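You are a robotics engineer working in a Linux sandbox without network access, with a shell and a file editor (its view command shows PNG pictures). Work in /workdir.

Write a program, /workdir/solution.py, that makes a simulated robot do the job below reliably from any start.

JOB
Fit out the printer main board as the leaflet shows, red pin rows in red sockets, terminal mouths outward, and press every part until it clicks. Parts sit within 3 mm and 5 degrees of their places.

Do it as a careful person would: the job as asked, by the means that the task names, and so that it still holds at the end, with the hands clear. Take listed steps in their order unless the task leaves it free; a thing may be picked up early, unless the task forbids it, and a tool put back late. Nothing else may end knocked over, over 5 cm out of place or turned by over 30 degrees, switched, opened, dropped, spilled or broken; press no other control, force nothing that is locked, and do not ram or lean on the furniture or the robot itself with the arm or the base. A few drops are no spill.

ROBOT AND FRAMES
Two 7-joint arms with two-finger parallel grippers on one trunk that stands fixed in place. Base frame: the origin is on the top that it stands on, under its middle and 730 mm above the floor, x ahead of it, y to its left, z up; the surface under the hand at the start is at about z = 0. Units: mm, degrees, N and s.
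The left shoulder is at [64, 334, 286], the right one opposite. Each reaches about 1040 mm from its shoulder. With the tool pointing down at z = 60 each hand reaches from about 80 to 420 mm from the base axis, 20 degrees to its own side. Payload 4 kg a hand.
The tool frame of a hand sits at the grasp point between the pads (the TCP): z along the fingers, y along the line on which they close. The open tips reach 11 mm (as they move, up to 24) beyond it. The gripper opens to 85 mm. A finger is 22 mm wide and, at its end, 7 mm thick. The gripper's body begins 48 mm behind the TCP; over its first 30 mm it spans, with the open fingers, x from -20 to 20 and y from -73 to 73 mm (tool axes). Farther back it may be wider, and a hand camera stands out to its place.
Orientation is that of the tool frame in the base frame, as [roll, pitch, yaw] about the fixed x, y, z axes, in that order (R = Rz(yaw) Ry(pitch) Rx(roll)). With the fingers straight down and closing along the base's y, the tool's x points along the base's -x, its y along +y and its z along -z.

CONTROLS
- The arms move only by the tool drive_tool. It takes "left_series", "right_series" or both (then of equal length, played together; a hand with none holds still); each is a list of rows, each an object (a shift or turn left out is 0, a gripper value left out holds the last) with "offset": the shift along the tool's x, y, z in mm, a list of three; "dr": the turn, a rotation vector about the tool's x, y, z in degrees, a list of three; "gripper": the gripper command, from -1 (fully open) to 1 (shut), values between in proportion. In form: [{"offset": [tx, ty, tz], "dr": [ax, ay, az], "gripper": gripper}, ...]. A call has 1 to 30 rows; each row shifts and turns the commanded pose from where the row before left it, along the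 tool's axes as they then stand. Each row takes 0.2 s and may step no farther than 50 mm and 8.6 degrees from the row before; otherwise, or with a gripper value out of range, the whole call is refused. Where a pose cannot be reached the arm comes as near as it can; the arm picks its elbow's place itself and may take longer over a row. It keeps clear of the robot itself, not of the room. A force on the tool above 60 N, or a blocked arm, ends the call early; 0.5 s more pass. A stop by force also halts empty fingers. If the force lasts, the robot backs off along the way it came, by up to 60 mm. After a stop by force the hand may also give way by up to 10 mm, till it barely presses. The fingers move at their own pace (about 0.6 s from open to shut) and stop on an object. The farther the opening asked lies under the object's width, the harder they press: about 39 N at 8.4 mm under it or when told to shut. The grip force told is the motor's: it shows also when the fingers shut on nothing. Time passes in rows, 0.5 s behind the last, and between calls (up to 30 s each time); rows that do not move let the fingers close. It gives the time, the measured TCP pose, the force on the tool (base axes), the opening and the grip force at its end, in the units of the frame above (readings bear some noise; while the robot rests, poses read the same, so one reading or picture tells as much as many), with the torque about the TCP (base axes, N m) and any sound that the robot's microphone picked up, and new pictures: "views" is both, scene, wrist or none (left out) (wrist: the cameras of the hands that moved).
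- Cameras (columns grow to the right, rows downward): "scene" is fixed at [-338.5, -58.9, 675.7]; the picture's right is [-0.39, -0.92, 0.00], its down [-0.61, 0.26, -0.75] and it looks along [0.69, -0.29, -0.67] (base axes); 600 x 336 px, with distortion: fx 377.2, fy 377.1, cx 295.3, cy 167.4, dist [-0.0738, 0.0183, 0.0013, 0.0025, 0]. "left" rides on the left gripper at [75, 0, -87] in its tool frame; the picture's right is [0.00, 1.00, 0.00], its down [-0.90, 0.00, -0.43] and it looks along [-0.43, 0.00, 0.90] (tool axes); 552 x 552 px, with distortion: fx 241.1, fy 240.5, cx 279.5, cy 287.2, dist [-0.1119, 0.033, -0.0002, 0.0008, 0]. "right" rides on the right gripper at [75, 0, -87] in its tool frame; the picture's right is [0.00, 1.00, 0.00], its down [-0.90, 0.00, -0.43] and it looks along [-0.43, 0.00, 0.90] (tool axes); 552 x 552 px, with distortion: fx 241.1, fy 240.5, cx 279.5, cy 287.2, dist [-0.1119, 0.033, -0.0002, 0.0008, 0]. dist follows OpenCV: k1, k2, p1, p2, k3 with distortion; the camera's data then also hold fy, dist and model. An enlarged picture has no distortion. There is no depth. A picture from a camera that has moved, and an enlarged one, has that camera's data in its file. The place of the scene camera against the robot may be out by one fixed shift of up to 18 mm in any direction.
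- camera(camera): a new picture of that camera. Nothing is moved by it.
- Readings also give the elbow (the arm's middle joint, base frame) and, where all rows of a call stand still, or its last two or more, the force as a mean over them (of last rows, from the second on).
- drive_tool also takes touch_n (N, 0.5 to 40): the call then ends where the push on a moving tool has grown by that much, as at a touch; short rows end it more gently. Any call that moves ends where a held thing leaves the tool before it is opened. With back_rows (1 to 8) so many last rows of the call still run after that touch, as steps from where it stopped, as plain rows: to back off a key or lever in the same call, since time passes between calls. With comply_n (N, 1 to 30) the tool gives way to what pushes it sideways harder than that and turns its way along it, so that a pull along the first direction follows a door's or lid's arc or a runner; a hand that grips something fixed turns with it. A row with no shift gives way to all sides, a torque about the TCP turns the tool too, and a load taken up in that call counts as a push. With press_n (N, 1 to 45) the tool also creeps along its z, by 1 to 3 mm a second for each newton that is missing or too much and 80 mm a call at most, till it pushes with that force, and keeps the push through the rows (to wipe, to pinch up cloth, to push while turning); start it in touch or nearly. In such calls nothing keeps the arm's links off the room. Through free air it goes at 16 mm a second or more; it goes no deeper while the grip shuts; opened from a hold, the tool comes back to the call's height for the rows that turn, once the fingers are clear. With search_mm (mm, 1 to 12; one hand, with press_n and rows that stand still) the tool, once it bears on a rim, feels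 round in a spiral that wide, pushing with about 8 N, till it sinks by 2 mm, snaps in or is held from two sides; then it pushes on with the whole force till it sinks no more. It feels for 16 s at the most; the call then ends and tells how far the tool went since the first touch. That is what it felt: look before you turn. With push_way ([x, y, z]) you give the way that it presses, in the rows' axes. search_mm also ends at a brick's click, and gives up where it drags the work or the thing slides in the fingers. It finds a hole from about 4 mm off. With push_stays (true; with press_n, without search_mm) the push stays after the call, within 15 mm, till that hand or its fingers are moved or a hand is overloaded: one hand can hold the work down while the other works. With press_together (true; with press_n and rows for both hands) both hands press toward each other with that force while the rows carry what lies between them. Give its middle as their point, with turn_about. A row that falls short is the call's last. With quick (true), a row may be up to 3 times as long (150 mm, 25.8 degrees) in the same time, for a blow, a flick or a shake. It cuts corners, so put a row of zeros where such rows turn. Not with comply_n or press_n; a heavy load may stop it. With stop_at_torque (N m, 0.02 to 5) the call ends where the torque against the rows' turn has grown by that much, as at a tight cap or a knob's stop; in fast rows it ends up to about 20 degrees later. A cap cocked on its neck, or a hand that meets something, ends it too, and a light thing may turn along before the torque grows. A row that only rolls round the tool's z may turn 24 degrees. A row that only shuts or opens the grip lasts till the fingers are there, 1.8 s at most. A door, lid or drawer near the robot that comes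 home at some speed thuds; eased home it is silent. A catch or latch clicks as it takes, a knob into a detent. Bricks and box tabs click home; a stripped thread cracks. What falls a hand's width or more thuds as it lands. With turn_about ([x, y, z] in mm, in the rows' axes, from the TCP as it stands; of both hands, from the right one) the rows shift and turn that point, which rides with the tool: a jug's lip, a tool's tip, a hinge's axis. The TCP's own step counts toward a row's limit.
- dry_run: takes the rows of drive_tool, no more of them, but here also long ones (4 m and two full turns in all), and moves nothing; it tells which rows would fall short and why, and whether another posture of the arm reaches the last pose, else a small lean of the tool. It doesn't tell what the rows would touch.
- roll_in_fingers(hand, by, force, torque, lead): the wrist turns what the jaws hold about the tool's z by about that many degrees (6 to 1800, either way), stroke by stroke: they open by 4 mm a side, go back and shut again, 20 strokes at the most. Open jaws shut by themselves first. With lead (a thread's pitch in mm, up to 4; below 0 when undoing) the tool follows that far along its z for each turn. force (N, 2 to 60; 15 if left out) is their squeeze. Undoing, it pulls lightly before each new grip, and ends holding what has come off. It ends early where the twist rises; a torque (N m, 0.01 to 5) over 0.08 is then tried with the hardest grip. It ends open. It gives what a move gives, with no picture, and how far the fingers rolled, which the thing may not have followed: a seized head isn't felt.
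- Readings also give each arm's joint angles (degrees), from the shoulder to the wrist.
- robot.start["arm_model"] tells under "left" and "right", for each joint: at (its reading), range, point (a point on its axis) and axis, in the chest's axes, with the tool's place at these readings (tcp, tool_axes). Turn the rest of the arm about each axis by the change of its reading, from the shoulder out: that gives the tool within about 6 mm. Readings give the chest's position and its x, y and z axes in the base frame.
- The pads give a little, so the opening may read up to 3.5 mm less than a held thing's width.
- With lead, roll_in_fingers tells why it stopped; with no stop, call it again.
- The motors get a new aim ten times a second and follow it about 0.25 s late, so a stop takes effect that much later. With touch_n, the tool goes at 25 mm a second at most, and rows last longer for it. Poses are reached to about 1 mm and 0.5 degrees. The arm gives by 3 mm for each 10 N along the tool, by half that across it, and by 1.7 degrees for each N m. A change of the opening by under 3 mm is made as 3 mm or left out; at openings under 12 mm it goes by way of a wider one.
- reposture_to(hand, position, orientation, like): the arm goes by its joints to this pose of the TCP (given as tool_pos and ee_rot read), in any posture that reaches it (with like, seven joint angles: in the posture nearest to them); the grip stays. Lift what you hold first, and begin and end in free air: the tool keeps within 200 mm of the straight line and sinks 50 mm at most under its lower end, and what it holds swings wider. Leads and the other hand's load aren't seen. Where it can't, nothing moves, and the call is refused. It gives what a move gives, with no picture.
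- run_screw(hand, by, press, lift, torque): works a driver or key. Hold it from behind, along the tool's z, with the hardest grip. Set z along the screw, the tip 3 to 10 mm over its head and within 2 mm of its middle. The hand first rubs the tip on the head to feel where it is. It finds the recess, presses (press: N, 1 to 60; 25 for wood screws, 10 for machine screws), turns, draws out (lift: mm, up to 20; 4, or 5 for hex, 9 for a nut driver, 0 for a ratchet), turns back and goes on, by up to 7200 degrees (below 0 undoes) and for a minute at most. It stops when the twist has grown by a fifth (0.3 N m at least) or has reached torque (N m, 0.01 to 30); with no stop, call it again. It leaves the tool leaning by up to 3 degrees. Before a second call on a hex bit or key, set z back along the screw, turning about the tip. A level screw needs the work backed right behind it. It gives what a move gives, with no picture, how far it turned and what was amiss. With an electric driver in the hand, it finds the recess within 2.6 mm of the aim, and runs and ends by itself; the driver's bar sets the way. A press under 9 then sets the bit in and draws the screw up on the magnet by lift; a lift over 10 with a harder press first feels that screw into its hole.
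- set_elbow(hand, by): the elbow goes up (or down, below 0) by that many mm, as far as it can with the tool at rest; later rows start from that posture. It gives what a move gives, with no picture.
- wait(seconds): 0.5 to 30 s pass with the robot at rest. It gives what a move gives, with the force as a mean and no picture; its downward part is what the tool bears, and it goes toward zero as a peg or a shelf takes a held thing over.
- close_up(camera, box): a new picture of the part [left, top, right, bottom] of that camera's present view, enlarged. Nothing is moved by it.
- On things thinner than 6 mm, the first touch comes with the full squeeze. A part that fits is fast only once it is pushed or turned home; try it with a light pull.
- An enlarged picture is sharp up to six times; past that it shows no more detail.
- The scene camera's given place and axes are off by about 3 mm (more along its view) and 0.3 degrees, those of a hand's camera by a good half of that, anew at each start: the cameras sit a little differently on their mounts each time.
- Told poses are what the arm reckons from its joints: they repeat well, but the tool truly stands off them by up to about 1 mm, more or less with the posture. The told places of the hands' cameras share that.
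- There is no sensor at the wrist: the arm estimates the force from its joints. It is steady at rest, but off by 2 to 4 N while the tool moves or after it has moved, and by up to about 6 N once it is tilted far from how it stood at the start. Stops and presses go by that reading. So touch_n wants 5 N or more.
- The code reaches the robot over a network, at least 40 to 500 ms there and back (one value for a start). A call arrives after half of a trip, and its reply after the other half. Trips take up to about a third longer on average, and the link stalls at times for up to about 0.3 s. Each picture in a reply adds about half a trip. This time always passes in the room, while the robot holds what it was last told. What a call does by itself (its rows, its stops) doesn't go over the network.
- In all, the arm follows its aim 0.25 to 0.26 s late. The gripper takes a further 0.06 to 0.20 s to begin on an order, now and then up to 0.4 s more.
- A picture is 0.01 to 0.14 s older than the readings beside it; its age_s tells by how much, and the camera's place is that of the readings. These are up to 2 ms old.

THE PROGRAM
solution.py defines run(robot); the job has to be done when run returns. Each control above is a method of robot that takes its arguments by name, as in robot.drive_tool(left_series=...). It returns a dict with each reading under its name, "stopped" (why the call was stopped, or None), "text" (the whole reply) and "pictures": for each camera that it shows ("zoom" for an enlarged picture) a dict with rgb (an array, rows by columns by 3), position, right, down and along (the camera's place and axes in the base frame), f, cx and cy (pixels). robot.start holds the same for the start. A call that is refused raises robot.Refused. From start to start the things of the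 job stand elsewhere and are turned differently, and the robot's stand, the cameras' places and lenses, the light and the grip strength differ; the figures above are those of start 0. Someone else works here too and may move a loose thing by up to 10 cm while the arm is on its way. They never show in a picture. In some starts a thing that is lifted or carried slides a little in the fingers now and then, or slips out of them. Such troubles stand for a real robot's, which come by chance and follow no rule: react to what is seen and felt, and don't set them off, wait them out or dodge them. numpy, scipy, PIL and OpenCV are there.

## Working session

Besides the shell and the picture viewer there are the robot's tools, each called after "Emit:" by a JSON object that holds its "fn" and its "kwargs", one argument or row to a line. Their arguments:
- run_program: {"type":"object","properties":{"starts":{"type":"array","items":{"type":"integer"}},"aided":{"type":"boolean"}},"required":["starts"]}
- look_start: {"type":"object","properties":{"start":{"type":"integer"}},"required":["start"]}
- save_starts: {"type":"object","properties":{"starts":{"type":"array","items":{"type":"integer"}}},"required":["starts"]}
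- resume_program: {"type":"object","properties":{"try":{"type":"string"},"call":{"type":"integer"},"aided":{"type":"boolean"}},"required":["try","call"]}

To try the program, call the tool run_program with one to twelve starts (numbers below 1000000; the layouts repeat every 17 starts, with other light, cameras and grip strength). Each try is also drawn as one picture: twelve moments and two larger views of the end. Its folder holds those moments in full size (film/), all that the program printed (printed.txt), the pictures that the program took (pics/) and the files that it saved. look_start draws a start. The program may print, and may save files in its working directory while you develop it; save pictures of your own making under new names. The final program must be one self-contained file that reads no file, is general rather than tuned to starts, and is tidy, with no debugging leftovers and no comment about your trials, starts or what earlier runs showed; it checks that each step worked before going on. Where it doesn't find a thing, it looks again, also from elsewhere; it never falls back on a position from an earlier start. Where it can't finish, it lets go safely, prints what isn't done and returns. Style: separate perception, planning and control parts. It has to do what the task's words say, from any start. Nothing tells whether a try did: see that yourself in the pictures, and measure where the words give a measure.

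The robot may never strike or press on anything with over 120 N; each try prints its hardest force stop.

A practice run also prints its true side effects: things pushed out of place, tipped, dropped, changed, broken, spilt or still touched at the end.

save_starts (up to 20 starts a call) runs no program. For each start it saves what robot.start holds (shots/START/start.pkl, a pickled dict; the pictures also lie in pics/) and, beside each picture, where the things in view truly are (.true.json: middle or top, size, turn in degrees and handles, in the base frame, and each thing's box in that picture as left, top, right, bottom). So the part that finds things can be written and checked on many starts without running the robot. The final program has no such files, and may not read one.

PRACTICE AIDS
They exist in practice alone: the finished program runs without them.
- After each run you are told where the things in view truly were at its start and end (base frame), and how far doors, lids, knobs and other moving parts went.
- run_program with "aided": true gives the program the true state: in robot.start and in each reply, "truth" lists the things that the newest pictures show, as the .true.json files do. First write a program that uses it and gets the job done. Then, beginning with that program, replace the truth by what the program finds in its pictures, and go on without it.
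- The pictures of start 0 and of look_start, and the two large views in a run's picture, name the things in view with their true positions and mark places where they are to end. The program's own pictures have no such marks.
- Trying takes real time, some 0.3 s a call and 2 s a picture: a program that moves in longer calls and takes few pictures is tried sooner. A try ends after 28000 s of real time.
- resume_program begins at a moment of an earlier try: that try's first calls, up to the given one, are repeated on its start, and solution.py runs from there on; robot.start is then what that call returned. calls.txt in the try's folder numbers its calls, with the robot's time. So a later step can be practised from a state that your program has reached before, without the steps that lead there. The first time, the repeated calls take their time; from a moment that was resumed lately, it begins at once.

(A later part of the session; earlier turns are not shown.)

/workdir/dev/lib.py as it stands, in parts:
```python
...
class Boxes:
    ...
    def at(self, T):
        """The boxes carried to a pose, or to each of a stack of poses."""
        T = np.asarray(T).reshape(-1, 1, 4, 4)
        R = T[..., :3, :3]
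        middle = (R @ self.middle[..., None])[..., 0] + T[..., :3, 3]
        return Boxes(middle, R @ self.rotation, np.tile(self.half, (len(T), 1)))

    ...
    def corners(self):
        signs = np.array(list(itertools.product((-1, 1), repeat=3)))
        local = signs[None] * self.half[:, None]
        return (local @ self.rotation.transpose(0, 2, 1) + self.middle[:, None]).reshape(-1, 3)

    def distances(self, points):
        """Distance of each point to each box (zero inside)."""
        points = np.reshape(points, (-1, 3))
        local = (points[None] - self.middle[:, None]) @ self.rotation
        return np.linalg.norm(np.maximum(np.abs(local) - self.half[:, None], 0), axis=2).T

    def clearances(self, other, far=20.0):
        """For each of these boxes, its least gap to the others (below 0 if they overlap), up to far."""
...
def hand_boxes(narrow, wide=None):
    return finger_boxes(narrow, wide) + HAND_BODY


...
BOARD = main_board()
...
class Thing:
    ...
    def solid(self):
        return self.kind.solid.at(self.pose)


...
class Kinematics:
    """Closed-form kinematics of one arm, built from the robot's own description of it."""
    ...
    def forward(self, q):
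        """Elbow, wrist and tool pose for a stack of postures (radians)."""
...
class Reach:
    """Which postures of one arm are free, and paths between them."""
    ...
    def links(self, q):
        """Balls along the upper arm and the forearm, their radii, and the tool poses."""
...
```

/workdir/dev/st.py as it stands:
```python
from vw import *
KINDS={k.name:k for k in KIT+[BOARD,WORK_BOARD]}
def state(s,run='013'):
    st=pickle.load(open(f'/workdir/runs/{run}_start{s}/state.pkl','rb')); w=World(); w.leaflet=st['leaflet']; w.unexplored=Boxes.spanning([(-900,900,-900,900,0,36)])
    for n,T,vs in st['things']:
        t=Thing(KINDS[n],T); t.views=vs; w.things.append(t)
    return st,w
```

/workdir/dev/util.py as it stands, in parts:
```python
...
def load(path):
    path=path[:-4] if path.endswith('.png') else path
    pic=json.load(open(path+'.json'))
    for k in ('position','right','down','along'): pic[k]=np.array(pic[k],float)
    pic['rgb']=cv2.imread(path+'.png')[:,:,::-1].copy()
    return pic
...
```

View /workdir/v/s1034.png

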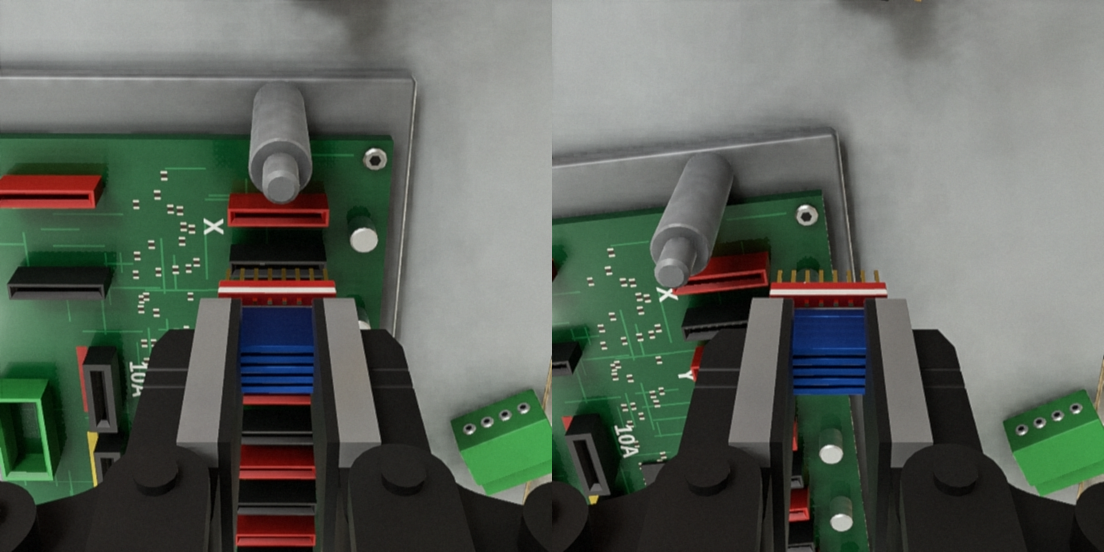

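```bash
cd /workdir; cat > solution.py <<'E'
def run(robot):
    s=robot.start
    print(s['left_joint angles'], s['left_tool_pos'], s['left_ee_rot'], s['left_finger_gap'])
E
cat src/45_motion.py | sed -n 1,189p; cat dev/fake.py
```

```text
# ======================================================================
# Planning: collision-free postures and paths
# ======================================================================

TWISTS = np.radians(np.arange(-160, 161, 10.0))
TRAVEL_MARGIN = 8.0
# ways to try: their height, into how many pieces they are cut, and how many detours may be tried
LOW_WAYS = (0, 1, 0), (90, 4, 0), (120, 4, 0), (120, 8, 40), (180, 6, 60)
ALL_WAYS = LOW_WAYS + ((340, 4, 100), (500, 2, 150))


def joint_travel(qa, qb):
    """A cost for going from one posture to another."""
    change = np.abs(qa - qb)
    return change.max(axis=-1) / 3 + change[..., :6].sum(axis=-1) / 5


class Reach:
    """Which postures of one arm are free, and paths between them."""

    def __init__(self, kinematics):
        self.kin = kinematics
        x, y, z = kinematics.shoulder
        self.base = Boxes.column(x, y, 53, 0, z + 50) + Boxes.column(x, y, 66, z - 110, z + 20)
        self.random = np.random.default_rng(0)

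    def links(self, q):
        """Balls along the upper arm and the forearm, their radii, and the tool poses."""
        elbow, wrist, T = self.kin.forward(q)
        up, fore = np.array([0.2, 0.4, 0.6, 0.8, 1.0]), np.array([0.25, 0.5, 0.75, 1.0])
        shoulder = self.kin.shoulder
        balls = np.concatenate([shoulder + up[:, None] * (elbow - shoulder)[:, None],
                                elbow[:, None] + fore[:, None] * (wrist - elbow)[:, None]], axis=1)
        return balls, np.array([62, 58, 58, 62, 72, 60, 52, 50, 60.0]), T

    def limbs(self, q):
        """Boxes around the arm without its hand, at one posture."""
        (elbow,), (wrist,), _ = self.kin.forward(q)
        return sum((Boxes.column(0, 0, radius, 20 - radius, np.linalg.norm(b - a) + 70).at(frame(aligning(Z, b - a), a))
                    for a, b, radius in ((self.kin.shoulder, elbow, 52), (elbow, wrist, 75))), self.base)

    def body(self, q):
        """The whole arm at one posture, as an obstacle for the other one."""
        return self.limbs(q) + hand_boxes(FULL_OPENING).at(self.kin.forward(q)[2]).grown(20)

    def slack(self, q, obstacles):
        """How much more room than they need the links have from the obstacles, and the hand from its own arm."""
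        balls, radii, T = self.links(q)
        room = obstacles.distances(balls).min(axis=1).reshape(len(q), -1) - radii
        own = self.base.distances(balls[:, 6:]).min(axis=1).reshape(len(q), -1) - radii[6:]
        hand = HAND_BALLS[:, :3] @ T[:, :3, :3].transpose(0, 2, 1) + T[:, None, :3, 3]
        fold = (np.linalg.norm(hand[:, :, None] - balls[:, None, :4], axis=3)
                - HAND_BALLS[:, 3, None] - radii[:4]).min(axis=(1, 2))
        return np.minimum(np.minimum(room.min(axis=1), own.min(axis=1)) - TRAVEL_MARGIN, fold - 5)

    def strain(self, q):
        """How awkward postures are: near a stop or a stretched wrist, or with the elbow swung out."""
        elbow, wrist, _ = self.kin.forward(q)
        line = unit(wrist - self.kin.shoulder)
        out = elbow - self.kin.shoulder
        out = unit(out - line * np.sum(out * line, axis=1, keepdims=True))
        up = unit(Z - line * line[:, 2:])
        swing = np.degrees(np.arccos(np.clip(np.sum(out * up, axis=1), -1, 1)))
        d = np.degrees(np.abs(q))
        return ((swing / 35) ** 2 + (np.maximum(25 - self.kin.margin(q), 0) / 14) ** 2
                + (np.maximum(25 - d[:, 5], 0) / 9) ** 2 + (np.maximum(30 - d[:, 3], 0) / 10) ** 2
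                + (np.maximum(d[:, 2] - 90, 0) / 70) ** 2)

    def solutions(self, T, twists):
        """For each of a stack of tool poses, some postures and their strains, which are endless if they are of no use."""
        q = self.kin.backward(T, twists)
        usable = (self.kin.margin(q) > 4) & (np.abs(q[..., 5]) > np.radians(10)) & (q[..., 3] > np.radians(16))
        strains = np.full(usable.shape, np.inf)
        strains[usable] = self.strain(q[usable])
        return q, np.where(strains < 7, strains, np.inf)

    def least_strains(self, T):
        """Roughly, the least strain with which each of a stack of tool poses is reached."""
        return self.solutions(T, TWISTS[4:-4:3])[1].min(axis=1)

    def postures(self, T, obstacles, near=None):
        """Free postures for a tool pose and their costs, the best first."""
        q, cost = self.solutions(T, TWISTS)
        q, cost = q[np.isfinite(cost)], cost[np.isfinite(cost)]
        if len(q):
            free = self.slack(q, obstacles) > 0
            q, cost = q[free], cost[free]
        if near is not None:
            cost = cost + joint_travel(q, near)
        order = np.argsort(cost)
        return q[order], cost[order]

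    def follow(self, q, T):
        """The posture that a short straight move from q to the pose T ends in, or None."""
        found = self.kin.backward(T, q[2] + np.radians([0, -4, 4, -8, 8]))[0]
        found = found[(self.kin.margin(found) > 3) & (found[:, 3] > np.radians(10))]
        if not len(found):
            return None
        best = found[np.argmin(np.abs(found - q).sum(axis=1))]
        return best if np.abs(best - q).max() < np.radians(45) else None

    def swing_clear(self, qa, qb, obstacles, hand, ceiling):
        """Whether the arm may go from one posture to another straight by its joints, its tool under a ceiling."""
        count = int(np.degrees(np.abs(qb - qa).max()) / 2) + 2
        q = qa + np.linspace(0, 1, count)[1:, None] * (qb - qa)
        T = self.kin.forward(np.vstack([qa, q]))[2]
        p = T[:, :3, 3]
        chord = unit(p[-1] - p[0])
        along = np.clip((p - p[0]) @ chord, 0, np.linalg.norm(p[-1] - p[0]))
        if (np.linalg.norm(p - p[0] - along[:, None] * chord, axis=1).max() > 120 or p[:, 2].max() > ceiling
                or p[:, 2].min() < min(p[0, 2], p[-1, 2]) - 25 or T[:, 2, 2].max() > 0.1):
            return False
        solid = obstacles + self.base
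        first = hand.at(T[0]).clearances(solid, TRAVEL_MARGIN + 1).min()
        needed = np.minimum(TRAVEL_MARGIN, first - 0.5 + np.linalg.norm(p[1:] - p[0], axis=1) * 0.1)
        least_slack = min(0, self.slack(qa[None], obstacles)[0] - 0.5)
        for some in (slice(None, None, 4), slice(None)):
            room = hand.at(T[1:][some]).clearances(solid, TRAVEL_MARGIN + 1).reshape(-1, len(hand)).min(axis=1)
            if (room < needed[some]).any() or self.slack(q[some], obstacles).min() < least_slack:
                return False
        return True

    def carried(self, q, place):
        """The posture q with its tool brought to a place by the shoulder and the elbow alone."""
        steps = np.eye(7)[[0, 1, 3]] * 0.01
        for _ in range(6):
            p = self.kin.forward(np.vstack([q, q + steps]))[2][:, :3, 3]
            q = q + np.clip(np.linalg.lstsq((p[1:] - p[0]).T, place - p[0], rcond=0.02)[0], -30, 30) @ steps
            q = np.clip(q, self.kin.limits[:, 0] + 0.08, self.kin.limits[:, 1] - 0.08)
        return q

    def via(self, qa, qb, share, height, obstacles, stray=0.0):
        """A free posture a share of the way from qa to qb, with the tool at a height on the straight line, or None.

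        It may stray from that at random.
        """
        q = qa + share * (qb - qa) + self.random.normal(0, 0.5 * stray, 7)
        Ta, Tb, T = self.kin.forward(np.array([qa, qb, q]))[2]
        line = Ta + share * (Tb - Ta)
        place = (*(line[:2, 3] + self.random.normal(0, 120 * stray, 2)), max(line[2, 3], height))
        axis = line[:3, 2] - self.random.uniform(0, 2 * stray) * Z
        found = np.vstack([self.carried(q, place), self.postures(frame(aligning(T[:3, 2], axis) @ T[:3, :3], place), obstacles)[0]])
        slack = self.slack(found, obstacles)
        costs = joint_travel(found, q) + np.maximum(15 - slack, 0) / 25 + 0.25 * (np.arange(len(found)) == 0)
        costs[(slack < 0) | (np.abs(found[:, 5]) < np.radians(7))] = np.inf
        return found[costs.argmin()] if np.isfinite(costs.min()) else None

    def path(self, qa, qb, obstacles, hand, ways=ALL_WAYS):
        """Postures to pass on the way from qa to qb, as low as may be; None if there is no way."""
        def clear(a, b):
            return self.swing_clear(a, b, obstacles, hand, top + 50)

        ends = self.kin.forward(np.array([qa, qb]))[2][:, 2, 3]
        for height, pieces, tries in ways:
            top = max(height, *ends)
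            vias = [self.via(qa, qb, share, height, obstacles) for share in np.linspace(0, 1, pieces + 1) if height]
            way = [qa, *(q for q in vias if q is not None), qb]
            if not all(map(clear, way, way[1:])):
                strays = (self.via(qa, qb, self.random.uniform(), self.random.uniform(max(height - 200, 90), top + 20),
                                   obstacles, self.random.uniform(0.1, 1)) for _ in range(tries))
                way = tries and way_through(qa, qb, itertools.chain(vias, strays), clear)
            if way:
                return shortened(way, clear)
        return None


def way_through(qa, qb, postures, clear):
    """Grow a tree of clear moves from each end toward one posture after another, until the two meet."""
    trees = [[[qa]], [[qb]]]
    for goal in (q for q in postures if q is not None):
        arrived = []
        for tree, free in zip(trees, (clear, lambda a, b: clear(b, a))):
            nearest = sorted(tree, key=lambda branch: np.linalg.norm(branch[-1] - goal))[:3]
            branch = next((branch for branch in nearest if free(branch[-1], goal)), None)
            if branch:
                tree.append(branch + [goal])
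                arrived.append(tree[-1])
        if len(arrived) == 2:
            return arrived[0] + arrived[1][-2::-1]
    return None


def shortened(way, clear):
    """A way without its first posture, and without those that can be passed by."""
    kept, i = [], 0
    while i < len(way) - 1:
        i = next((j for j in range(len(way) - 1, i + 1, -1) if clear(way[i], way[j])), i + 1)
        kept.append(way[i])
    return kept
import sys; sys.path.insert(0,'/workdir/dev')
from lib import *
import pickle,json,glob
class Fake:
    """kinematic stand-in for dry checks"""
    class Refused(Exception): pass
    def __init__(s,n):
        s.start=pickle.load(open(f'/workdir/shots/{n}/start.pkl','rb')); th={}
        for f in glob.glob(f'/workdir/shots/{n}/pics/*.true.json'):
            for t in json.load(open(f))['things']: th[t['name'],tuple(t['centre'])]=t
        s.start['truth']=list(th.values()); s.r={k:v for k,v in s.start.items() if k not in('pictures',)}; s.r.update(stopped=None,text='')
        s.reach={h:Reach(Kinematics(s.start['arm_model'][h],np.array(s.start['chest position']))) for h in HANDS}; s.n=0
    def set(s,h,q):
        T=s.reach[h].kin.forward(q)[2][0]; s.r[h+'_joint angles']=np.degrees(q); s.r[h+'_tool_pos']=T[:3,3]; s.r[h+'_ee_rot']=Rotation.from_matrix(T[:3,:3]).as_euler('xyz',degrees=True)
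    def T(s,h): return frame(Rotation.from_euler('xyz',s.r[h+'_ee_rot'],degrees=True).as_matrix(),s.r[h+'_tool_pos'])
    def reposture_to(s,hand,position,orientation,like): s.n+=1; s.set(hand,np.radians(like)); return dict(s.r)
    def drive_tool(s,**k):
        for h in HANDS:
            for row in k.get(h+'_series',[]):
                if 'gripper' in row: s.r[h+'_finger_gap']=42.5*(1-row['gripper'])
                if 'offset' in row:
                    T=s.T(h)@frame(Rotation.from_rotvec(row['dr'],degrees=True).as_matrix(),row['offset']); s.set(h,s.reach[h].follow(np.radians(s.r[h+'_joint angles']),T))
        return dict(s.r)
    def close_up(s,camera,box):
        C=s.T(camera)@CAMERA_MOUNT
        return {'text':'','pictures':{'zoom':dict(rgb=np.zeros((8,8,3),np.uint8),f=500,cx=4,cy=4,position=C[:3,3],right=C[:3,0],down=C[:3,1],along=C[:3,2])}}
```

Emit:
{"fn": "resume_program", "kwargs": {
  "try": "027_start1034",
  "call": 139
}}

```text
start 1034: the program ran to its end; ended at 357 s after 0 calls; force stops 0; side effects: none; picture: runs/036_start1034/film.png
truly, at the start (base frame, mm): printer main board middle [298.0, -229.0, 39.0], turned -45.0 degrees; stepper driver middle [167.0, 35.0, 13.0], turned 135.0 degrees; stepper driver middle [189.0, -266.0, 19.0], turned 165.0 degrees; stepper driver middle [187.0, -11.0, 19.0], turned -20.0 degrees; stepper driver middle [247.0, -59.0, 19.0], turned -143.0 degrees; stepper driver middle [311.0, -72.0, 7.0], turned 46.0 degrees; radio module middle [198.0, -136.0, 19.0], turned -45.0 degrees; board fuse middle [353.0, -334.0, 14.0], turned 105.0 degrees; board fuse middle [230.0, -292.0, 14.0], turned 153.0 degrees; terminal block middle [374.0, -181.0, 19.0], turned -107.0 degrees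; terminal block middle [214.0, -357.0, 7.0], turned 166.0 degrees; fan bridge middle [116.0, -160.0, 26.0], turned -45.0 degrees; driver fan middle [261.0, -393.0, 14.0], turned -76.0 degrees; main board leaflet middle [489.0, -90.0, 133.0], turned -43.0 degrees; small work board middle [282.0, -228.0, 11.0], turned -45.0 degrees
truly, at the end (base frame, mm): printer main board middle [298.0, -229.0, 39.0], turned -45.0 degrees; stepper driver middle [167.0, 35.0, 13.0], turned 135.0 degrees; stepper driver middle [189.0, -266.0, 19.0], turned 165.0 degrees; stepper driver middle [187.0, -11.0, 19.0], turned -20.0 degrees; stepper driver middle [244.0, -127.0, 19.0], turned -143.0 degrees; stepper driver middle [245.0, -80.0, 23.0], turned 20.0 degrees; radio module middle [198.0, -136.0, 19.0], turned -45.0 degrees; board fuse middle [353.0, -334.0, 14.0], turned 105.0 degrees; board fuse middle [230.0, -292.0, 14.0], turned 153.0 degrees; terminal block middle [374.0, -181.0, 19.0], turned -107.0 degrees; terminal block middle [214.0, -357.0, 7.0], turned 166.0 degrees; fan bridge middle [116.0, -160.0, 26.0], turned -45.0 degrees; driver fan middle [261.0, -393.0, 14.0], turned -76.0 degrees; small work board middle [282.0, -228.0, 11.0], turned -45.0 degrees; main board leaflet middle [492.0, -88.0, 133.0], turned -43.0 degrees; orange cloth middle [-62.0, 172.0, 18.0], its own corners [[-4.0, 264.0, 1.0], [-84.0, 193.0, 1.0], [-59.0, 76.0, 14.0], [-72.0, 241.0, 2.0]], 25% lying open
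[98.6, 55.8, 0.8, 93.5, -131.3, -72.7, 28.5] [226.5, -86.6, 75.9] [-179.9, -55.3, 19.9] 27.3
```

Emit:
{"fn": "resume_program", "kwargs": {
  "try": "027_start1034",
  "call": 140
}}

```text
start 1034: the program ran to its end; ended at 361 s after 0 calls; force stops 0; side effects: none; picture: runs/037_start1034/film.png
truly, at the start (base frame, mm): printer main board middle [298.0, -229.0, 39.0], turned -45.0 degrees; stepper driver middle [167.0, 35.0, 13.0], turned 135.0 degrees; stepper driver middle [189.0, -266.0, 19.0], turned 165.0 degrees; stepper driver middle [187.0, -11.0, 19.0], turned -20.0 degrees; stepper driver middle [247.0, -59.0, 19.0], turned -143.0 degrees; stepper driver middle [311.0, -72.0, 7.0], turned 46.0 degrees; radio module middle [198.0, -136.0, 19.0], turned -45.0 degrees; board fuse middle [353.0, -334.0, 14.0], turned 105.0 degrees; board fuse middle [230.0, -292.0, 14.0], turned 153.0 degrees; terminal block middle [374.0, -181.0, 19.0], turned -107.0 degrees; terminal block middle [214.0, -357.0, 7.0], turned 166.0 degrees; fan bridge middle [116.0, -160.0, 26.0], turned -45.0 degrees; driver fan middle [261.0, -393.0, 14.0], turned -76.0 degrees; main board leaflet middle [489.0, -90.0, 133.0], turned -43.0 degrees; small work board middle [282.0, -228.0, 11.0], turned -45.0 degrees
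truly, at the end (base frame, mm): printer main board middle [300.0, -246.0, 39.0], turned -42.0 degrees; stepper driver middle [167.0, 35.0, 13.0], turned 135.0 degrees; stepper driver middle [189.0, -266.0, 19.0], turned 165.0 degrees; stepper driver middle [187.0, -11.0, 19.0], turned -20.0 degrees; stepper driver middle [244.0, -127.0, 19.0], turned -143.0 degrees; stepper driver middle [245.0, -80.0, 23.0], turned 20.0 degrees; radio module middle [198.0, -136.0, 19.0], turned -45.0 degrees; board fuse middle [353.0, -334.0, 14.0], turned 105.0 degrees; board fuse middle [230.0, -292.0, 14.0], turned 153.0 degrees; terminal block middle [374.0, -181.0, 19.0], turned -107.0 degrees; terminal block middle [214.0, -357.0, 7.0], turned 166.0 degrees; fan bridge middle [116.0, -160.0, 26.0], turned -45.0 degrees; driver fan middle [261.0, -393.0, 14.0], turned -76.0 degrees; small work board middle [282.0, -228.0, 11.0], turned -45.0 degrees; main board leaflet middle [492.0, -88.0, 133.0], turned -43.0 degrees; orange cloth middle [-62.0, 172.0, 18.0], its own corners [[-4.0, 264.0, 1.0], [-84.0, 193.0, 1.0], [-59.0, 76.0, 14.0], [-72.0, 241.0, 2.0]], 25% lying open
[75.6, 29.0, -1.6, 131.8, -64.7, -16.9, 60.9] [235.2, -83.0, 89.5] [-167.0, -27.3, -73.5] 27.3
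```

```bash
cd /workdir; cp dev/solution_027.py solution.py; cat src/10_robot.py; cat src/40_kin.py; cat dev/mkworld.py | head -40; cat dev/kp.py
```

```text
# ======================================================================
# What is known beforehand: the robot and its cell
# ======================================================================

HANDS = ("left", "right")
FULL_OPENING = 85.0
PAD_HALF_WIDTH, PAD_LENGTH, PAD_THICKNESS = 11.0, 37.5, 7.5
CAMERA_MOUNT = frame(np.array([[0, 1, 0], [-0.9026, 0, -0.4305], [-0.4305, 0, 0.9026]]).T, (75, 0, -87.4))
BENCH = frame(turn(Z, -45))        # x runs along the wall behind the bench, y toward it
WALL_CLEAR_TO = 415.0              # the whiteboard's tray stands out to here
LEAFLET_CLEAR_AT = 295.0           # open fingers pass over the leaflet's top here
SURVEY_HEIGHT = 335.0              # the hands are well above anything on the bench here
PARKED = {"left": frame(pointing_down(225), (250, 150, 350)), "right": frame(pointing_down(170), (230, -670, 340))}


def on_bench(u, v, z):
    return apply(BENCH, np.stack(np.broadcast_arrays(u, v, z), axis=-1))


def tip_reach(opening):
    """How far the finger tips lie beyond the TCP; the fingers swing on an arc."""
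    return np.sqrt(57.15 ** 2 - (opening / 2 - 4.9) ** 2) - 32.5


def both_sides(spans):
    return spans + [(x0, x1, -y0, -y1, z0, z1) for x0, x1, y0, y1, z0, z1 in spans]


def pad_boxes(narrow, wide=None):
    """The space the pads sweep between two openings, in the tool frame."""
    wide = narrow if wide is None else wide
    tip = max(tip_reach(narrow), tip_reach(wide))
    return Boxes.spanning(both_sides([(-PAD_HALF_WIDTH, PAD_HALF_WIDTH, narrow / 2, wide / 2 + PAD_THICKNESS,
                                       tip_reach(wide) - PAD_LENGTH, tip)]))


def finger_boxes(narrow, wide=None):
    wide = narrow if wide is None else wide
    tip, inner, outer = tip_reach(narrow), narrow / 2, wide / 2
    return pad_boxes(narrow, wide) + Boxes.spanning(both_sides([
        (-7.5, 7.5, inner + 7, outer + 13.5, tip - 40, tip - 6.5),
        (-14.5, 14.5, inner, outer + 20, tip - 62, tip_reach(wide) - 36),
        (-14.5, 14.5, inner, outer + 33, tip - 62, tip_reach(wide) - 43)]))


HAND_BODY = Boxes.spanning([
    (-20, 20, -56, 56, -75, -37), (-20, 20, -73, 73, -100, -50),
    (-38, 38, -27, 27, -260, -98), (-27, 27, -38, 38, -260, -98),
    (-56, -30, -14, 14, -123, -81), (63, 100, -15, 15, -118, -80),
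    (30, 80, -46, 46, -172, -105)]).grown(4)
HAND_BALLS = np.array([(0, 0, -235, 45), (20, 0, -160, 68), (0, 0, -85, 75), (82, 0, -98, 28), (0, 0, -15, 50)], float)


def hand_boxes(narrow, wide=None):
    return finger_boxes(narrow, wide) + HAND_BODY


def cell_boxes():
    """The wall, the shelf on it with its brace, the next bench and the trunk."""
    wall = Boxes.spanning([(-1500, 1500, WALL_CLEAR_TO, 900, -100, 1500), (-1500, -295, 80, 900, 735, 1500),
                           (-1500, -335, 140, 900, 600, 735), (-1500, -335, -320, 900, -100, 350)]).at(BENCH)
    pole = Boxes.spanning([(-24, 24, -24, 24, 0, 660), (-70, 90, -90, 90, 620, 800)])
    trunk = (Boxes.column(0, 0, 50, 0, 80) + Boxes.spanning([(-100, 80, -32, 32, 76, 112)])
             + pole.at(frame(turn(Y, -14), (0, 0, 100))))
    return wall + trunk.grown(5)


# ======================================================================
# Planning: kinematics
# ======================================================================

class Kinematics:
    """Closed-form kinematics of one arm, built from the robot's own description of it."""

    def __init__(self, model, chest):
        points = np.array(model["point"] + [model["tcp"]], float)
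        axes = unit(model["axis"])
        tool = np.array(model["tool_axes"], float).T
        for i, reading in enumerate(model["at"]):
            R = turn(axes[i], -reading)
            points[i + 1:] = (points[i + 1:] - points[i]) @ R.T + points[i]
            axes[i + 1:] = axes[i + 1:] @ R.T
            tool = R @ tool
        self.sign = np.round(axes.sum(axis=1))
        self.limits = np.radians(model["range"])
        self.shoulder = np.array([points[0, 0], points[0, 1], points[1, 2]]) + chest
        self.upper = points[3, 2] - points[1, 2]
        self.fore = points[5, 2] - points[3, 2]
        self.hand = points[7, 2] - points[5, 2]
        self.side_upper = points[2, 1] - points[0, 1]
        self.side_fore = points[6, 1] - points[2, 1]
        self.mount = np.round(tool)

    def forward(self, q):
        """Elbow, wrist and tool pose for a stack of postures (radians)."""
        a = np.atleast_2d(q) * self.sign
        R = turns(2, a[:, 0]) @ turns(1, a[:, 1])
        elbow = self.shoulder + R @ np.array([0, self.side_upper, self.upper])
        R = R @ turns(2, a[:, 2]) @ turns(1, a[:, 3])
        wrist = elbow + R @ np.array([0, self.side_fore, self.fore])
        R = R @ turns(2, a[:, 4]) @ turns(1, a[:, 5]) @ turns(2, a[:, 6]) @ self.mount
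        T = np.tile(np.eye(4), (len(a), 1, 1))
        T[:, :3, :3], T[:, :3, 3] = R, wrist + R[:, :, 2] * self.hand
        return elbow, wrist, T

    def backward(self, T, twists):
        """For each of a stack of tool poses, the postures that reach it with these twists of the upper arm, or NaN."""
        T = np.reshape(T, (-1, 1, 4, 4))
        x, y, z = np.moveaxis(T[..., :3, 3] - T[..., :3, 2] * self.hand - self.shoulder, -1, 0)
        a3 = np.tile(np.repeat(np.asarray(twists, float) * self.sign[2], 4), (len(T), 1))
        back = np.tile([1, 1, -1, -1], len(twists))
        flip = np.tile([1, -1, 1, -1], len(twists))
        c3, s3 = np.cos(a3), np.sin(a3)
        d1, d2, L1, L2 = self.side_upper, self.side_fore, self.upper, self.fore
        A, B = 2 * L1 * L2, 2 * d1 * L2 * s3
        C = x ** 2 + y ** 2 + z ** 2 - L1 ** 2 - L2 ** 2 - d1 ** 2 - d2 ** 2 - 2 * d1 * d2 * c3
        with np.errstate(invalid="ignore"):
            a4 = np.arctan2(B, A) + np.arccos(C / np.hypot(A, B))
            wx = L2 * np.sin(a4) * c3 - d2 * s3
            wy = L2 * np.sin(a4) * s3 + d2 * c3 + d1
            wz = L1 + L2 * np.cos(a4)
            out = back * np.sqrt(x ** 2 + y ** 2 - wy ** 2)
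        a2 = np.arctan2(out, z) - np.arctan2(wx, wz)
        a1 = np.arctan2(y, x) - np.arctan2(wy, out)
        R = turns(2, a1) @ turns(1, a2) @ turns(2, a3) @ turns(1, a4)
        M = R.swapaxes(-1, -2) @ (T[..., :3, :3] @ self.mount.T)
        a6 = flip * np.arccos(np.clip(M[..., 2, 2], -1, 1))
        a5 = np.arctan2(flip * M[..., 1, 2], flip * M[..., 0, 2])
        a7 = np.arctan2(flip * M[..., 2, 1], -flip * M[..., 2, 0])
        return (np.stack([a1, a2, a3, a4, a5, a6, a7], axis=-1) * self.sign + np.pi) % (2 * np.pi) - np.pi

    def margin(self, q):
        """Least room to a joint's stop, in degrees."""
        room = np.minimum(q - self.limits[:, 0], self.limits[:, 1] - q)
        return np.degrees(np.nan_to_num(room, nan=-1.0).min(axis=-1))


from st import *
cal={**pickle.load(open('/workdir/dev/cal_0.pkl','rb')),**pickle.load(open('/workdir/dev/cal_8.pkl','rb'))}
BY={'stepper driver':[DRIVER],'radio module':[RADIO],'board fuse':[RED_FUSE,YELLOW_FUSE],'terminal block':[GREEN_TERMINAL,ORANGE_TERMINAL],'fan bridge':[BRIDGE],'driver fan':[FAN]}
for s in map(int,sys.argv[1:]):
    if s==9:
        st,w=state(9); out=[(t.kind.name,t.pose) for t in w.things]; leaf=w.leaflet
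    else:
        D,tr=data(s); w=World()
        for vs in D.values():
            for v in vs: v.correct(cal[s,v.hand][0])
        leaf=leaflet_boxes(find_leaflet(D['leaf'])[0]); wb=find_work_board(D['survey'])[0]; w.things=[Thing(WORK_BOARD,wb)]
        out=[('work board',wb),('main board',w.settled(BOARD,cal[s,'right'][1]))]
        for tag,vs in D.items():
            if isinstance(tag,tuple) and tag[0] in BY:
                r=max((recognise(k,vs,np.array(tag[1])) for k in BY[tag[0]]),key=lambda x:x.merit)
                print('R',s,r.kind.name.replace(' ','_'),'%.2f %.2f %.1f'%(r.match,r.support,np.linalg.norm(apply(r.pose,r.kind.shape.middle)-tag[1])),tag[1])
                if r.credible: out.append((r.kind.name,w.settled(r.kind,r.pose)))
                else: print(s,tag,'not credible %.2f %.2f'%(r.match,r.support))
    pickle.dump((out,leaf),open(f'/workdir/dev/worlds/{s}.pkl','wb')); print(s,len(out),flush=True)
from st import *
def keep(run,s):
    f=open(glob.glob(f'/workdir/runs/*{run}_start{s}/keep.pkl')[-1],'rb'); out=[]
    def fat(v): v.rgb=cv2.imdecode(v.rgb,1); return v
    while True:
        try: x=list(pickle.load(f))
        except (EOFError,pickle.UnpicklingError): return out
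        if x[1]=='track': fat(x[4])
        if x[1]=='rec': [fat(v) for v in x[4]]
        out.append(x)
def planworld(x):
    w=World(); w.leaflet=x[4]; w.unexplored=Boxes.spanning([(-900,900,-900,900,0,36)])
    for n,T,seat in [y for y in x[3] if y[0] in KINDS]:
        t=Thing(KINDS[n],T); t.seat=None if seat is None else STEPS[seat]; w.things.append(t)
    return w,STEPS[x[2]]
def tile(ims,cols,size=500):
    ims=[cv2.resize(i,(size,size),interpolation=cv2.INTER_AREA) for i in ims]; ims+=[np.zeros_like(ims[0])]*(-len(ims)%cols)
    cv2.imwrite('/workdir/dev/o.png',np.vstack([np.hstack(ims[i:i+cols]) for i in range(0,len(ims),cols)]))
def crop(im,v,p,r,zoom=2):
    c=v.project(p)*zoom; h=int(r*v.scale(p)*zoom); return cv2.getRectSubPix(im,(2*h,2*h),(float(c[0]),float(c[1])))
if __name__=='__main__':
    # kp.py run start n[:kindprefix] ... 
    K=keep(sys.argv[1],sys.argv[2]); ims=[]
    for a in sys.argv[3:]:
        n,_,k=a.partition(':'); raw=k.endswith('!'); k=k.rstrip('!')
        for x in K:
            if x[0]!=int(n) or x[1]=='plan' or not x[2].startswith(k): continue
            kind=KINDS[x[2]]; pose=x[-3]
            for v in [x[4]] if x[1]=='track' else x[4]:
                im=show(kind.shape,moved(pose,9999*Z*raw),v,3); im=crop(im,v,apply(pose,kind.shape.middle),min(kind.shape.radius*1.2+8,60),3)
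                im=cv2.resize(im,(500,500),interpolation=cv2.INTER_AREA); cv2.putText(im,'%s %s'%(n,x[2]),(4,16),0,0.55,(255,255,0),2); ims.append(im)
            break
    tile(ims,3 if len(ims)!=4 else 2)
```

Emit:
{"fn": "save_starts", "kwargs": {
  "starts": [1034]
}}

```text
shots/1034: start.pkl, pics/000_scene.true.json, pics/000_right.true.json, pics/000_left.true.json
```

```bash
cd /workdir/dev; cat > t90.py <<'E'
from st import *
import pickle
np.set_printoptions(precision=1,suppress=True,linewidth=200)
s=pickle.load(open('/workdir/shots/1034/start.pkl','rb'))
R=Reach(Kinematics(s['arm_model']['left'],np.array(s['chest position'])))
qa=np.radians([98.6,55.8,0.8,93.5,-131.3,-72.7,28.5]); qb=np.radians([75.6,29.0,-1.6,131.8,-64.7,-16.9,60.9])
out,leaf=pickle.load(open('worlds/14.pkl','rb'))
print([(n,np.round(T[:3,3])) for n,T in out][:2])
B=[T for n,T in out if n=='main board'][0]
print(BOARD.solid.at(B).corners().min(0),BOARD.solid.at(B).corners().max(0))
sol=BOARD.solid.at(B)
hand=hand_boxes(27.3)
for a in np.linspace(0,1,21):
    q=qa+a*(qb-qa); T=R.kin.forward(q)[2][0]
    c=hand.at(T).clearances(sol,80)
    balls,r,_=R.links(q[None]); d=sol.distances(balls[0]).min(axis=1)-r
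    print('%.2f'%a,T[:3,3],T[:3,2]*10,T[:3,0]*10,c[-7:],c[:-7].min().round(1),d[-2:])
E
python3 t90.py
```

```text
[('work board', array([ 284., -230.,    0.])), ('main board', array([ 298., -230.,   12.]))]
[ 202.3 -326.6   12. ] [ 394.5 -134.1   65. ]
0.00 [225.8 -85.7  75.5] [ 7.7  2.8 -5.7] [5.3 1.9 8.2] [42.8 55.8 80.  80.  80.  80.  80. ] 43.7 [316.6 259.9]
0.05 [239.  -94.2  78.7] [ 7.8  2.3 -5.8] [5.6 1.6 8.1] [40.4 53.4 80.  80.  80.  80.  80. ] 32.7 [315.  258.7]
0.10 [ 251.  -102.3   81.8] [ 7.9  1.8 -5.9] [5.8 1.1 8.1] [37.8 50.8 80.  80.  80.  80.  80. ] 23.6 [314.1 258.2]
0.15 [ 261.5 -109.9   84.8] [ 7.9  1.3 -6. ] [6.  0.7 8. ] [35.4 48.4 80.  80.  80.  80.  80. ] 18.5 [313.9 256.5]
0.20 [ 270.7 -116.9   87.6] [ 7.9  0.8 -6.1] [6.1 0.2 7.9] [33.2 46.2 80.  80.  77.2 80.  80. ] 17.2 [314.2 253.7]
0.25 [ 278.4 -123.1   90.2] [ 7.8  0.4 -6.2] [ 6.2 -0.3  7.8] [31.4 44.4 80.  80.  75.4 80.  80. ] 19.7 [315.2 251.7]
0.30 [ 284.7 -128.7   92.5] [ 7.7 -0.1 -6.3] [ 6.3 -0.9  7.7] [30.1 43.1 80.  80.  74.1 80.  80. ] 21.9 [316.9 250.6]
0.35 [ 289.5 -133.3   94.5] [ 7.6 -0.6 -6.5] [ 6.3 -1.5  7.6] [31.  42.6 80.  80.  73.6 80.  80. ] 23.3 [319.2 250.2]
0.40 [ 292.9 -137.    96.2] [ 7.4 -1.  -6.6] [ 6.3 -2.1  7.5] [32.9 42.8 80.  80.  73.8 80.  80. ] 24.1 [322.1 250.7]
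0.45 [ 294.8 -139.7   97.5] [ 7.3 -1.4 -6.7] [ 6.3 -2.7  7.3] [34.4 43.9 80.  80.  74.9 80.  80. ] 25.0 [325.5 252. ]
0.50 [ 295.4 -141.3   98.4] [ 7.  -1.8 -6.9] [ 6.2 -3.3  7.2] [35.7 46.  80.  80.  77.4 80.  80. ] 24.5 [329.6 254.1]
0.55 [ 294.5 -141.7   99. ] [ 6.8 -2.1 -7. ] [ 6.  -3.9  7. ] [36.5 48.9 80.  80.  80.  80.  80. ] 22.4 [334.2 256.9]
0.60 [ 292.4 -140.9   99.1] [ 6.5 -2.5 -7.2] [ 5.8 -4.5  6.8] [39.8 52.8 80.  80.  80.  80.  80. ] 18.5 [339.3 260.5]
0.65 [ 288.9 -138.7   98.9] [ 6.2 -2.8 -7.4] [ 5.5 -5.1  6.6] [44.6 57.6 80.  80.  80.  80.  80. ] 16.3 [344.8 264.8]
0.70 [ 284.2 -135.1   98.3] [ 5.8 -3.  -7.5] [ 5.2 -5.7  6.3] [50.1 63.1 80.  80.  80.  80.  80. ] 10.6 [350.9 269.8]
0.75 [ 278.4 -130.1   97.3] [ 5.5 -3.2 -7.7] [ 4.9 -6.2  6.1] [56.3 69.3 80.  80.  80.  80.  80. ] 9.3 [357.3 275.5]
0.80 [ 271.5 -123.7   96.1] [ 5.1 -3.4 -7.9] [ 4.5 -6.8  5.8] [62.9 75.9 80.  80.  80.  80.  80. ] 12.8 [364.  281.7]
0.85 [ 263.5 -115.7   94.5] [ 4.7 -3.5 -8.1] [ 4.1 -7.3  5.5] [69.8 80.  80.  80.  80.  80.  80. ] 14.1 [371.1 288.4]
0.90 [ 254.7 -106.1   92.8] [ 4.3 -3.6 -8.3] [ 3.6 -7.7  5.2] [76.8 80.  80.  80.  80.  80.  80. ] 23.8 [378.5 295.5]
0.95 [245.  -95.   90.9] [ 3.9 -3.7 -8.5] [ 3.1 -8.2  4.9] [80. 80. 80. 80. 80. 80. 80.] 36.5 [386.3 303.1]
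1.00 [234.5 -82.2  88.9] [ 3.4 -3.6 -8.7] [ 2.5 -8.5  4.6] [80. 80. 80. 80. 80. 80. 80.] 53.6 [394.3 311.1]
```

View /workdir/runs/037_start1034/film.png

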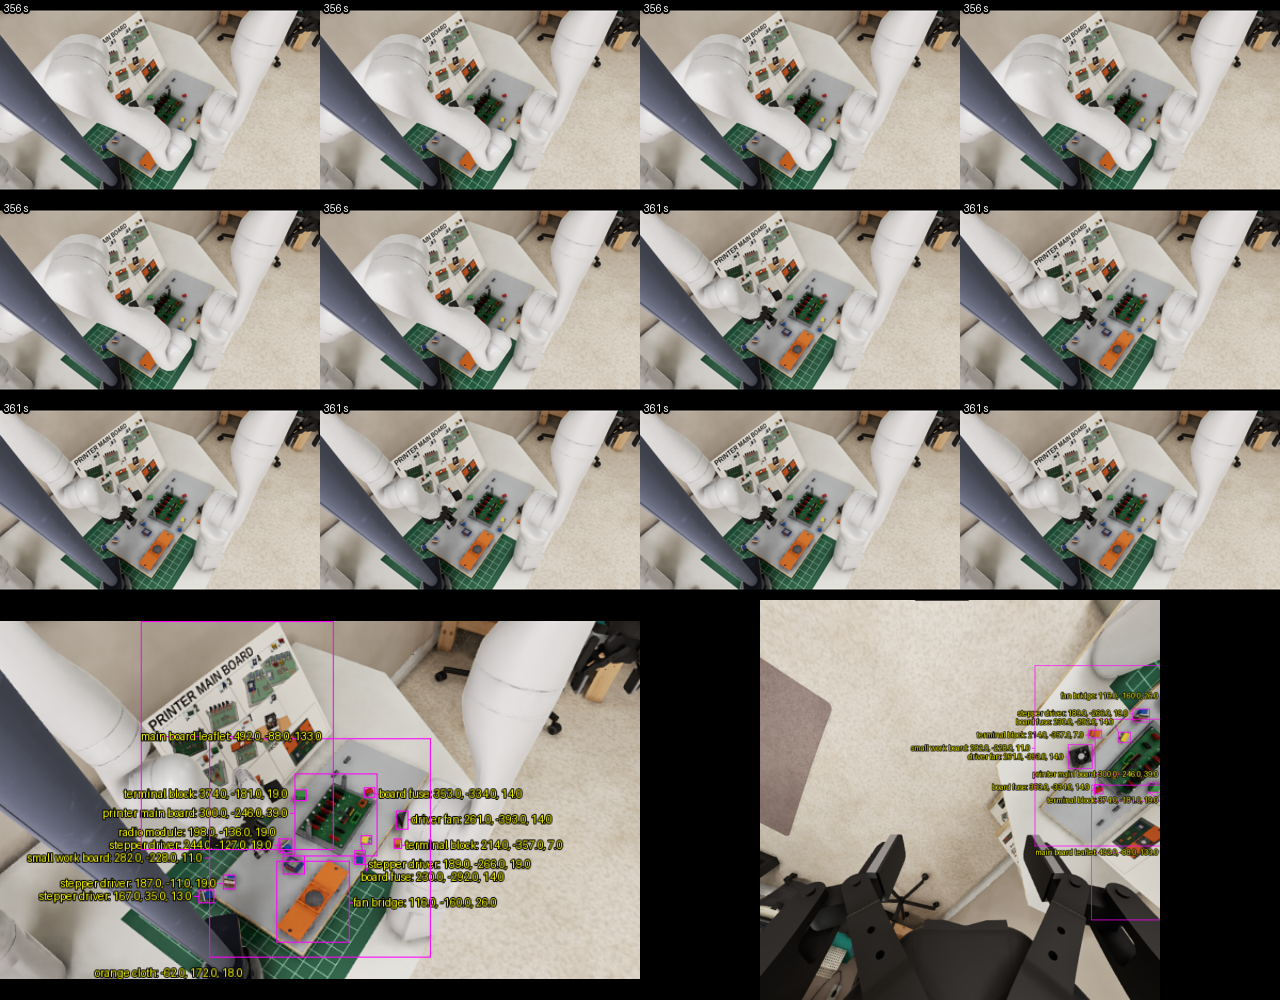

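```bash
cd /workdir/dev; cat t_plan.py; cat st.py; nproc; sed -n 1,61p ../src/47_sight.py
```

```text
from st import *
from fake import Fake
import time
def world(s):
    out,leaf=pickle.load(open(f'/workdir/dev/worlds/{s}.pkl','rb')); w=World(); w.leaflet=leaf; w.unexplored=Boxes.spanning([(-900,900,-900,900,0,36)])
    for n,T in out:
        t=Thing(KINDS[n],T)
        if all(np.linalg.norm(t.middle-x.middle)>5 for x in w.all(t.kind)): w.things.append(t)
    return w
def lean(T): return np.degrees(np.arccos(min(1,-T[2,2])))*(1 if T[2,0]>0 else -1)
def desc(t):
    g=t.grip.hold; return 't%.0f %s w%.0f s%.0f %.0f>%.0f %s c%.1f'%(np.degrees(np.arccos(np.clip(t.part.pose[2,2],-1,1))),t.arm.name[0]+("" if t.grip.square else " %s %.0fmm %.0fdeg"%(type(t).__name__.upper(),distance_between(t.pick.tool,t.put.tool),angle_between(t.pick.tool,t.put.tool)) if isinstance(t,(Drag,Sweep)) else " ROUGH tl%.0f"%np.degrees(np.arcsin(t.pick.tool[2,1]))),t.grip.width,np.degrees(np.arccos(min(1,-g[2,2]))),lean(t.pick.tool),lean(t.put.tool),t.seat.carrier.name[-5:] if t.seat else apply(inverse(BENCH),t.goal[:3,3])[:2].round().astype(int),t.cost)
def play(s,w,quiet=False):
    c=Crew(Fake(s),w); t00=time.time(); n=0; worst=0
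    for seat in STEPS:
        out=[]; bad=False
        if not [x for x in w.loose() if x.kind is seat.kind]: continue
        for k in range(8):
            t0=time.time(); t=Planner(c,seat).next_transfer(); worst=max(worst,time.time()-t0)
            if not t:
                bad=True; out.append('NONE '+str([(apply(inverse(BENCH),x.middle).round(),round(np.degrees(np.arccos(np.clip(x.pose[2,2],-1,1))))) for x in w.all(seat.kind) if not x.seat])); break
            n+=1; bad|=bool(t.seat) and t.cost>(23 if seat.slant>45 else 10)
            with w.supposing(t.part,shift(z=-500)):
                way=t.arm.reach.path(t.pick.posture,t.put.posture,c.obstacles(t.arm)+w.unexplored,hand_boxes(t.grip.width)+t.part.kind.solid.at(t.grip.hold))
            top=max(t.arm.reach.kin.forward(q)[2][0][2,3] for q in way) if way else -1; bad|=top<0 or top>220 or not t.grip.square
            out.append(('' if t.part.kind is seat.kind else t.part.kind.name+' ')+desc(t)+' p%d/%.0f %.0fs'%(len(way or []),top,time.time()-t0))
            if t.seat is seat: t.part.pose=t.goal; t.part.seat=seat; break
            t.part.pose=t.goal if t.seat else w.settled(t.part.kind,laid_flat(t.part.kind,t.goal))
        if not quiet or bad or len(out)>3: print(s,seat.kind.name[:6],' | '.join(out),flush=True)
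    print(s,'transfers',n,'time %.0f worst %.0f'%(time.time()-t00,worst),flush=True)
if __name__=='__main__':
    for s in sys.argv[1:]:
        if s!='q': play(int(s),world(s),'q' in sys.argv)
from vw import *
KINDS={k.name:k for k in KIT+[BOARD,WORK_BOARD]}
def state(s,run='013'):
    st=pickle.load(open(f'/workdir/runs/{run}_start{s}/state.pkl','rb')); w=World(); w.leaflet=st['leaflet']; w.unexplored=Boxes.spanning([(-900,900,-900,900,0,36)])
    for n,T,vs in st['things']:
        t=Thing(KINDS[n],T); t.views=vs; w.things.append(t)
    return st,w
2
# ======================================================================
# Planning: where to look from
# ======================================================================

# the tool's lean, and the angle from the tool's axis at which the place is seen
STANCES = ((0, 0), (0, 15), (0, 30), (0, -14), (-15, 30), (20, -12), (-25, 20), (25, 25), (-35, 5), (40, 25))


def camera_toward(place, yaw, lean, angle, distance):
    """The tool pose whose camera sees a place from a distance."""
    R = pointing_down(yaw, lean)
    return frame(R, place - R @ (CAMERA_MOUNT[:3, 3] + distance * turn(Y, -angle) @ Z))


def in_sight(eye, place, spread, obstacles):
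    """The share of a patch around a place that the obstacles leave visible."""
    across = aligning(Z, eye - place)[:, :2].T * spread
    targets = place + np.vstack([np.zeros(3), across, -across])
    sight = targets - eye
    return np.mean(obstacles.entries(eye, unit(sight)).min(axis=1) > np.linalg.norm(sight, axis=1) - spread - 4)


def is_hidden(thing, tool, opening, obstacles):
    """Whether the fingers or other things hide most of a thing from the camera of a hand at a pose."""
    eye = apply(tool, CAMERA_MOUNT[:3, 3])
    return in_sight(eye, thing.middle, thing.kind.shape.radius / 3, obstacles + finger_boxes(opening).at(tool)) < 0.5


def viewpoints(reach, now, place, spread, distance, obstacles, unexplored, hand, earlier=(), slant=25, normal=None):
    """Postures that look at a place with their costs, the best first.

    Earlier views are to be complemented, and one of two opposite faces is to show if their normal is given.
    """
    solid, found = obstacles + reach.base, []
    for (lean, angle), yaw in itertools.product(STANCES, range(15, 360, 30)):
        for farther in (0, 50, 120):
            T = camera_toward(place, yaw, lean, angle, distance + farther)
            if hand.at(T).clearances(solid + unexplored, 15).min() > 12:
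                break
        else:
            continue
        eye = apply(T, CAMERA_MOUNT[:3, 3])
        way = unit(eye - place)
        cost = farther / 40 + ((np.degrees(np.arccos(way[2])) - slant) / 20) ** 2
        cost += 12 * (1 - in_sight(eye, place, spread, solid + hand.at(T)))
        if normal is not None:
            cost += (max(0.65 - abs(way @ normal), 0) / 0.06) ** 2
        for view in earlier:
            parallax = np.degrees(np.arccos(np.clip(way @ unit(view.eye - place), -1, 1)))
            cost += (max(50 - parallax, 0) / 12) ** 2
        found.append((cost, T))
    options = []
    for cost, T in sorted(found, key=lambda option: option[0]):
        if options and cost > min(option[0] for option in options) + 1:
            break
        postures, costs = reach.postures(T, obstacles + unexplored, now)
        if len(postures):
            options.append((cost + costs[0], postures[0]))
    return sorted(options, key=lambda option: option[0])
```

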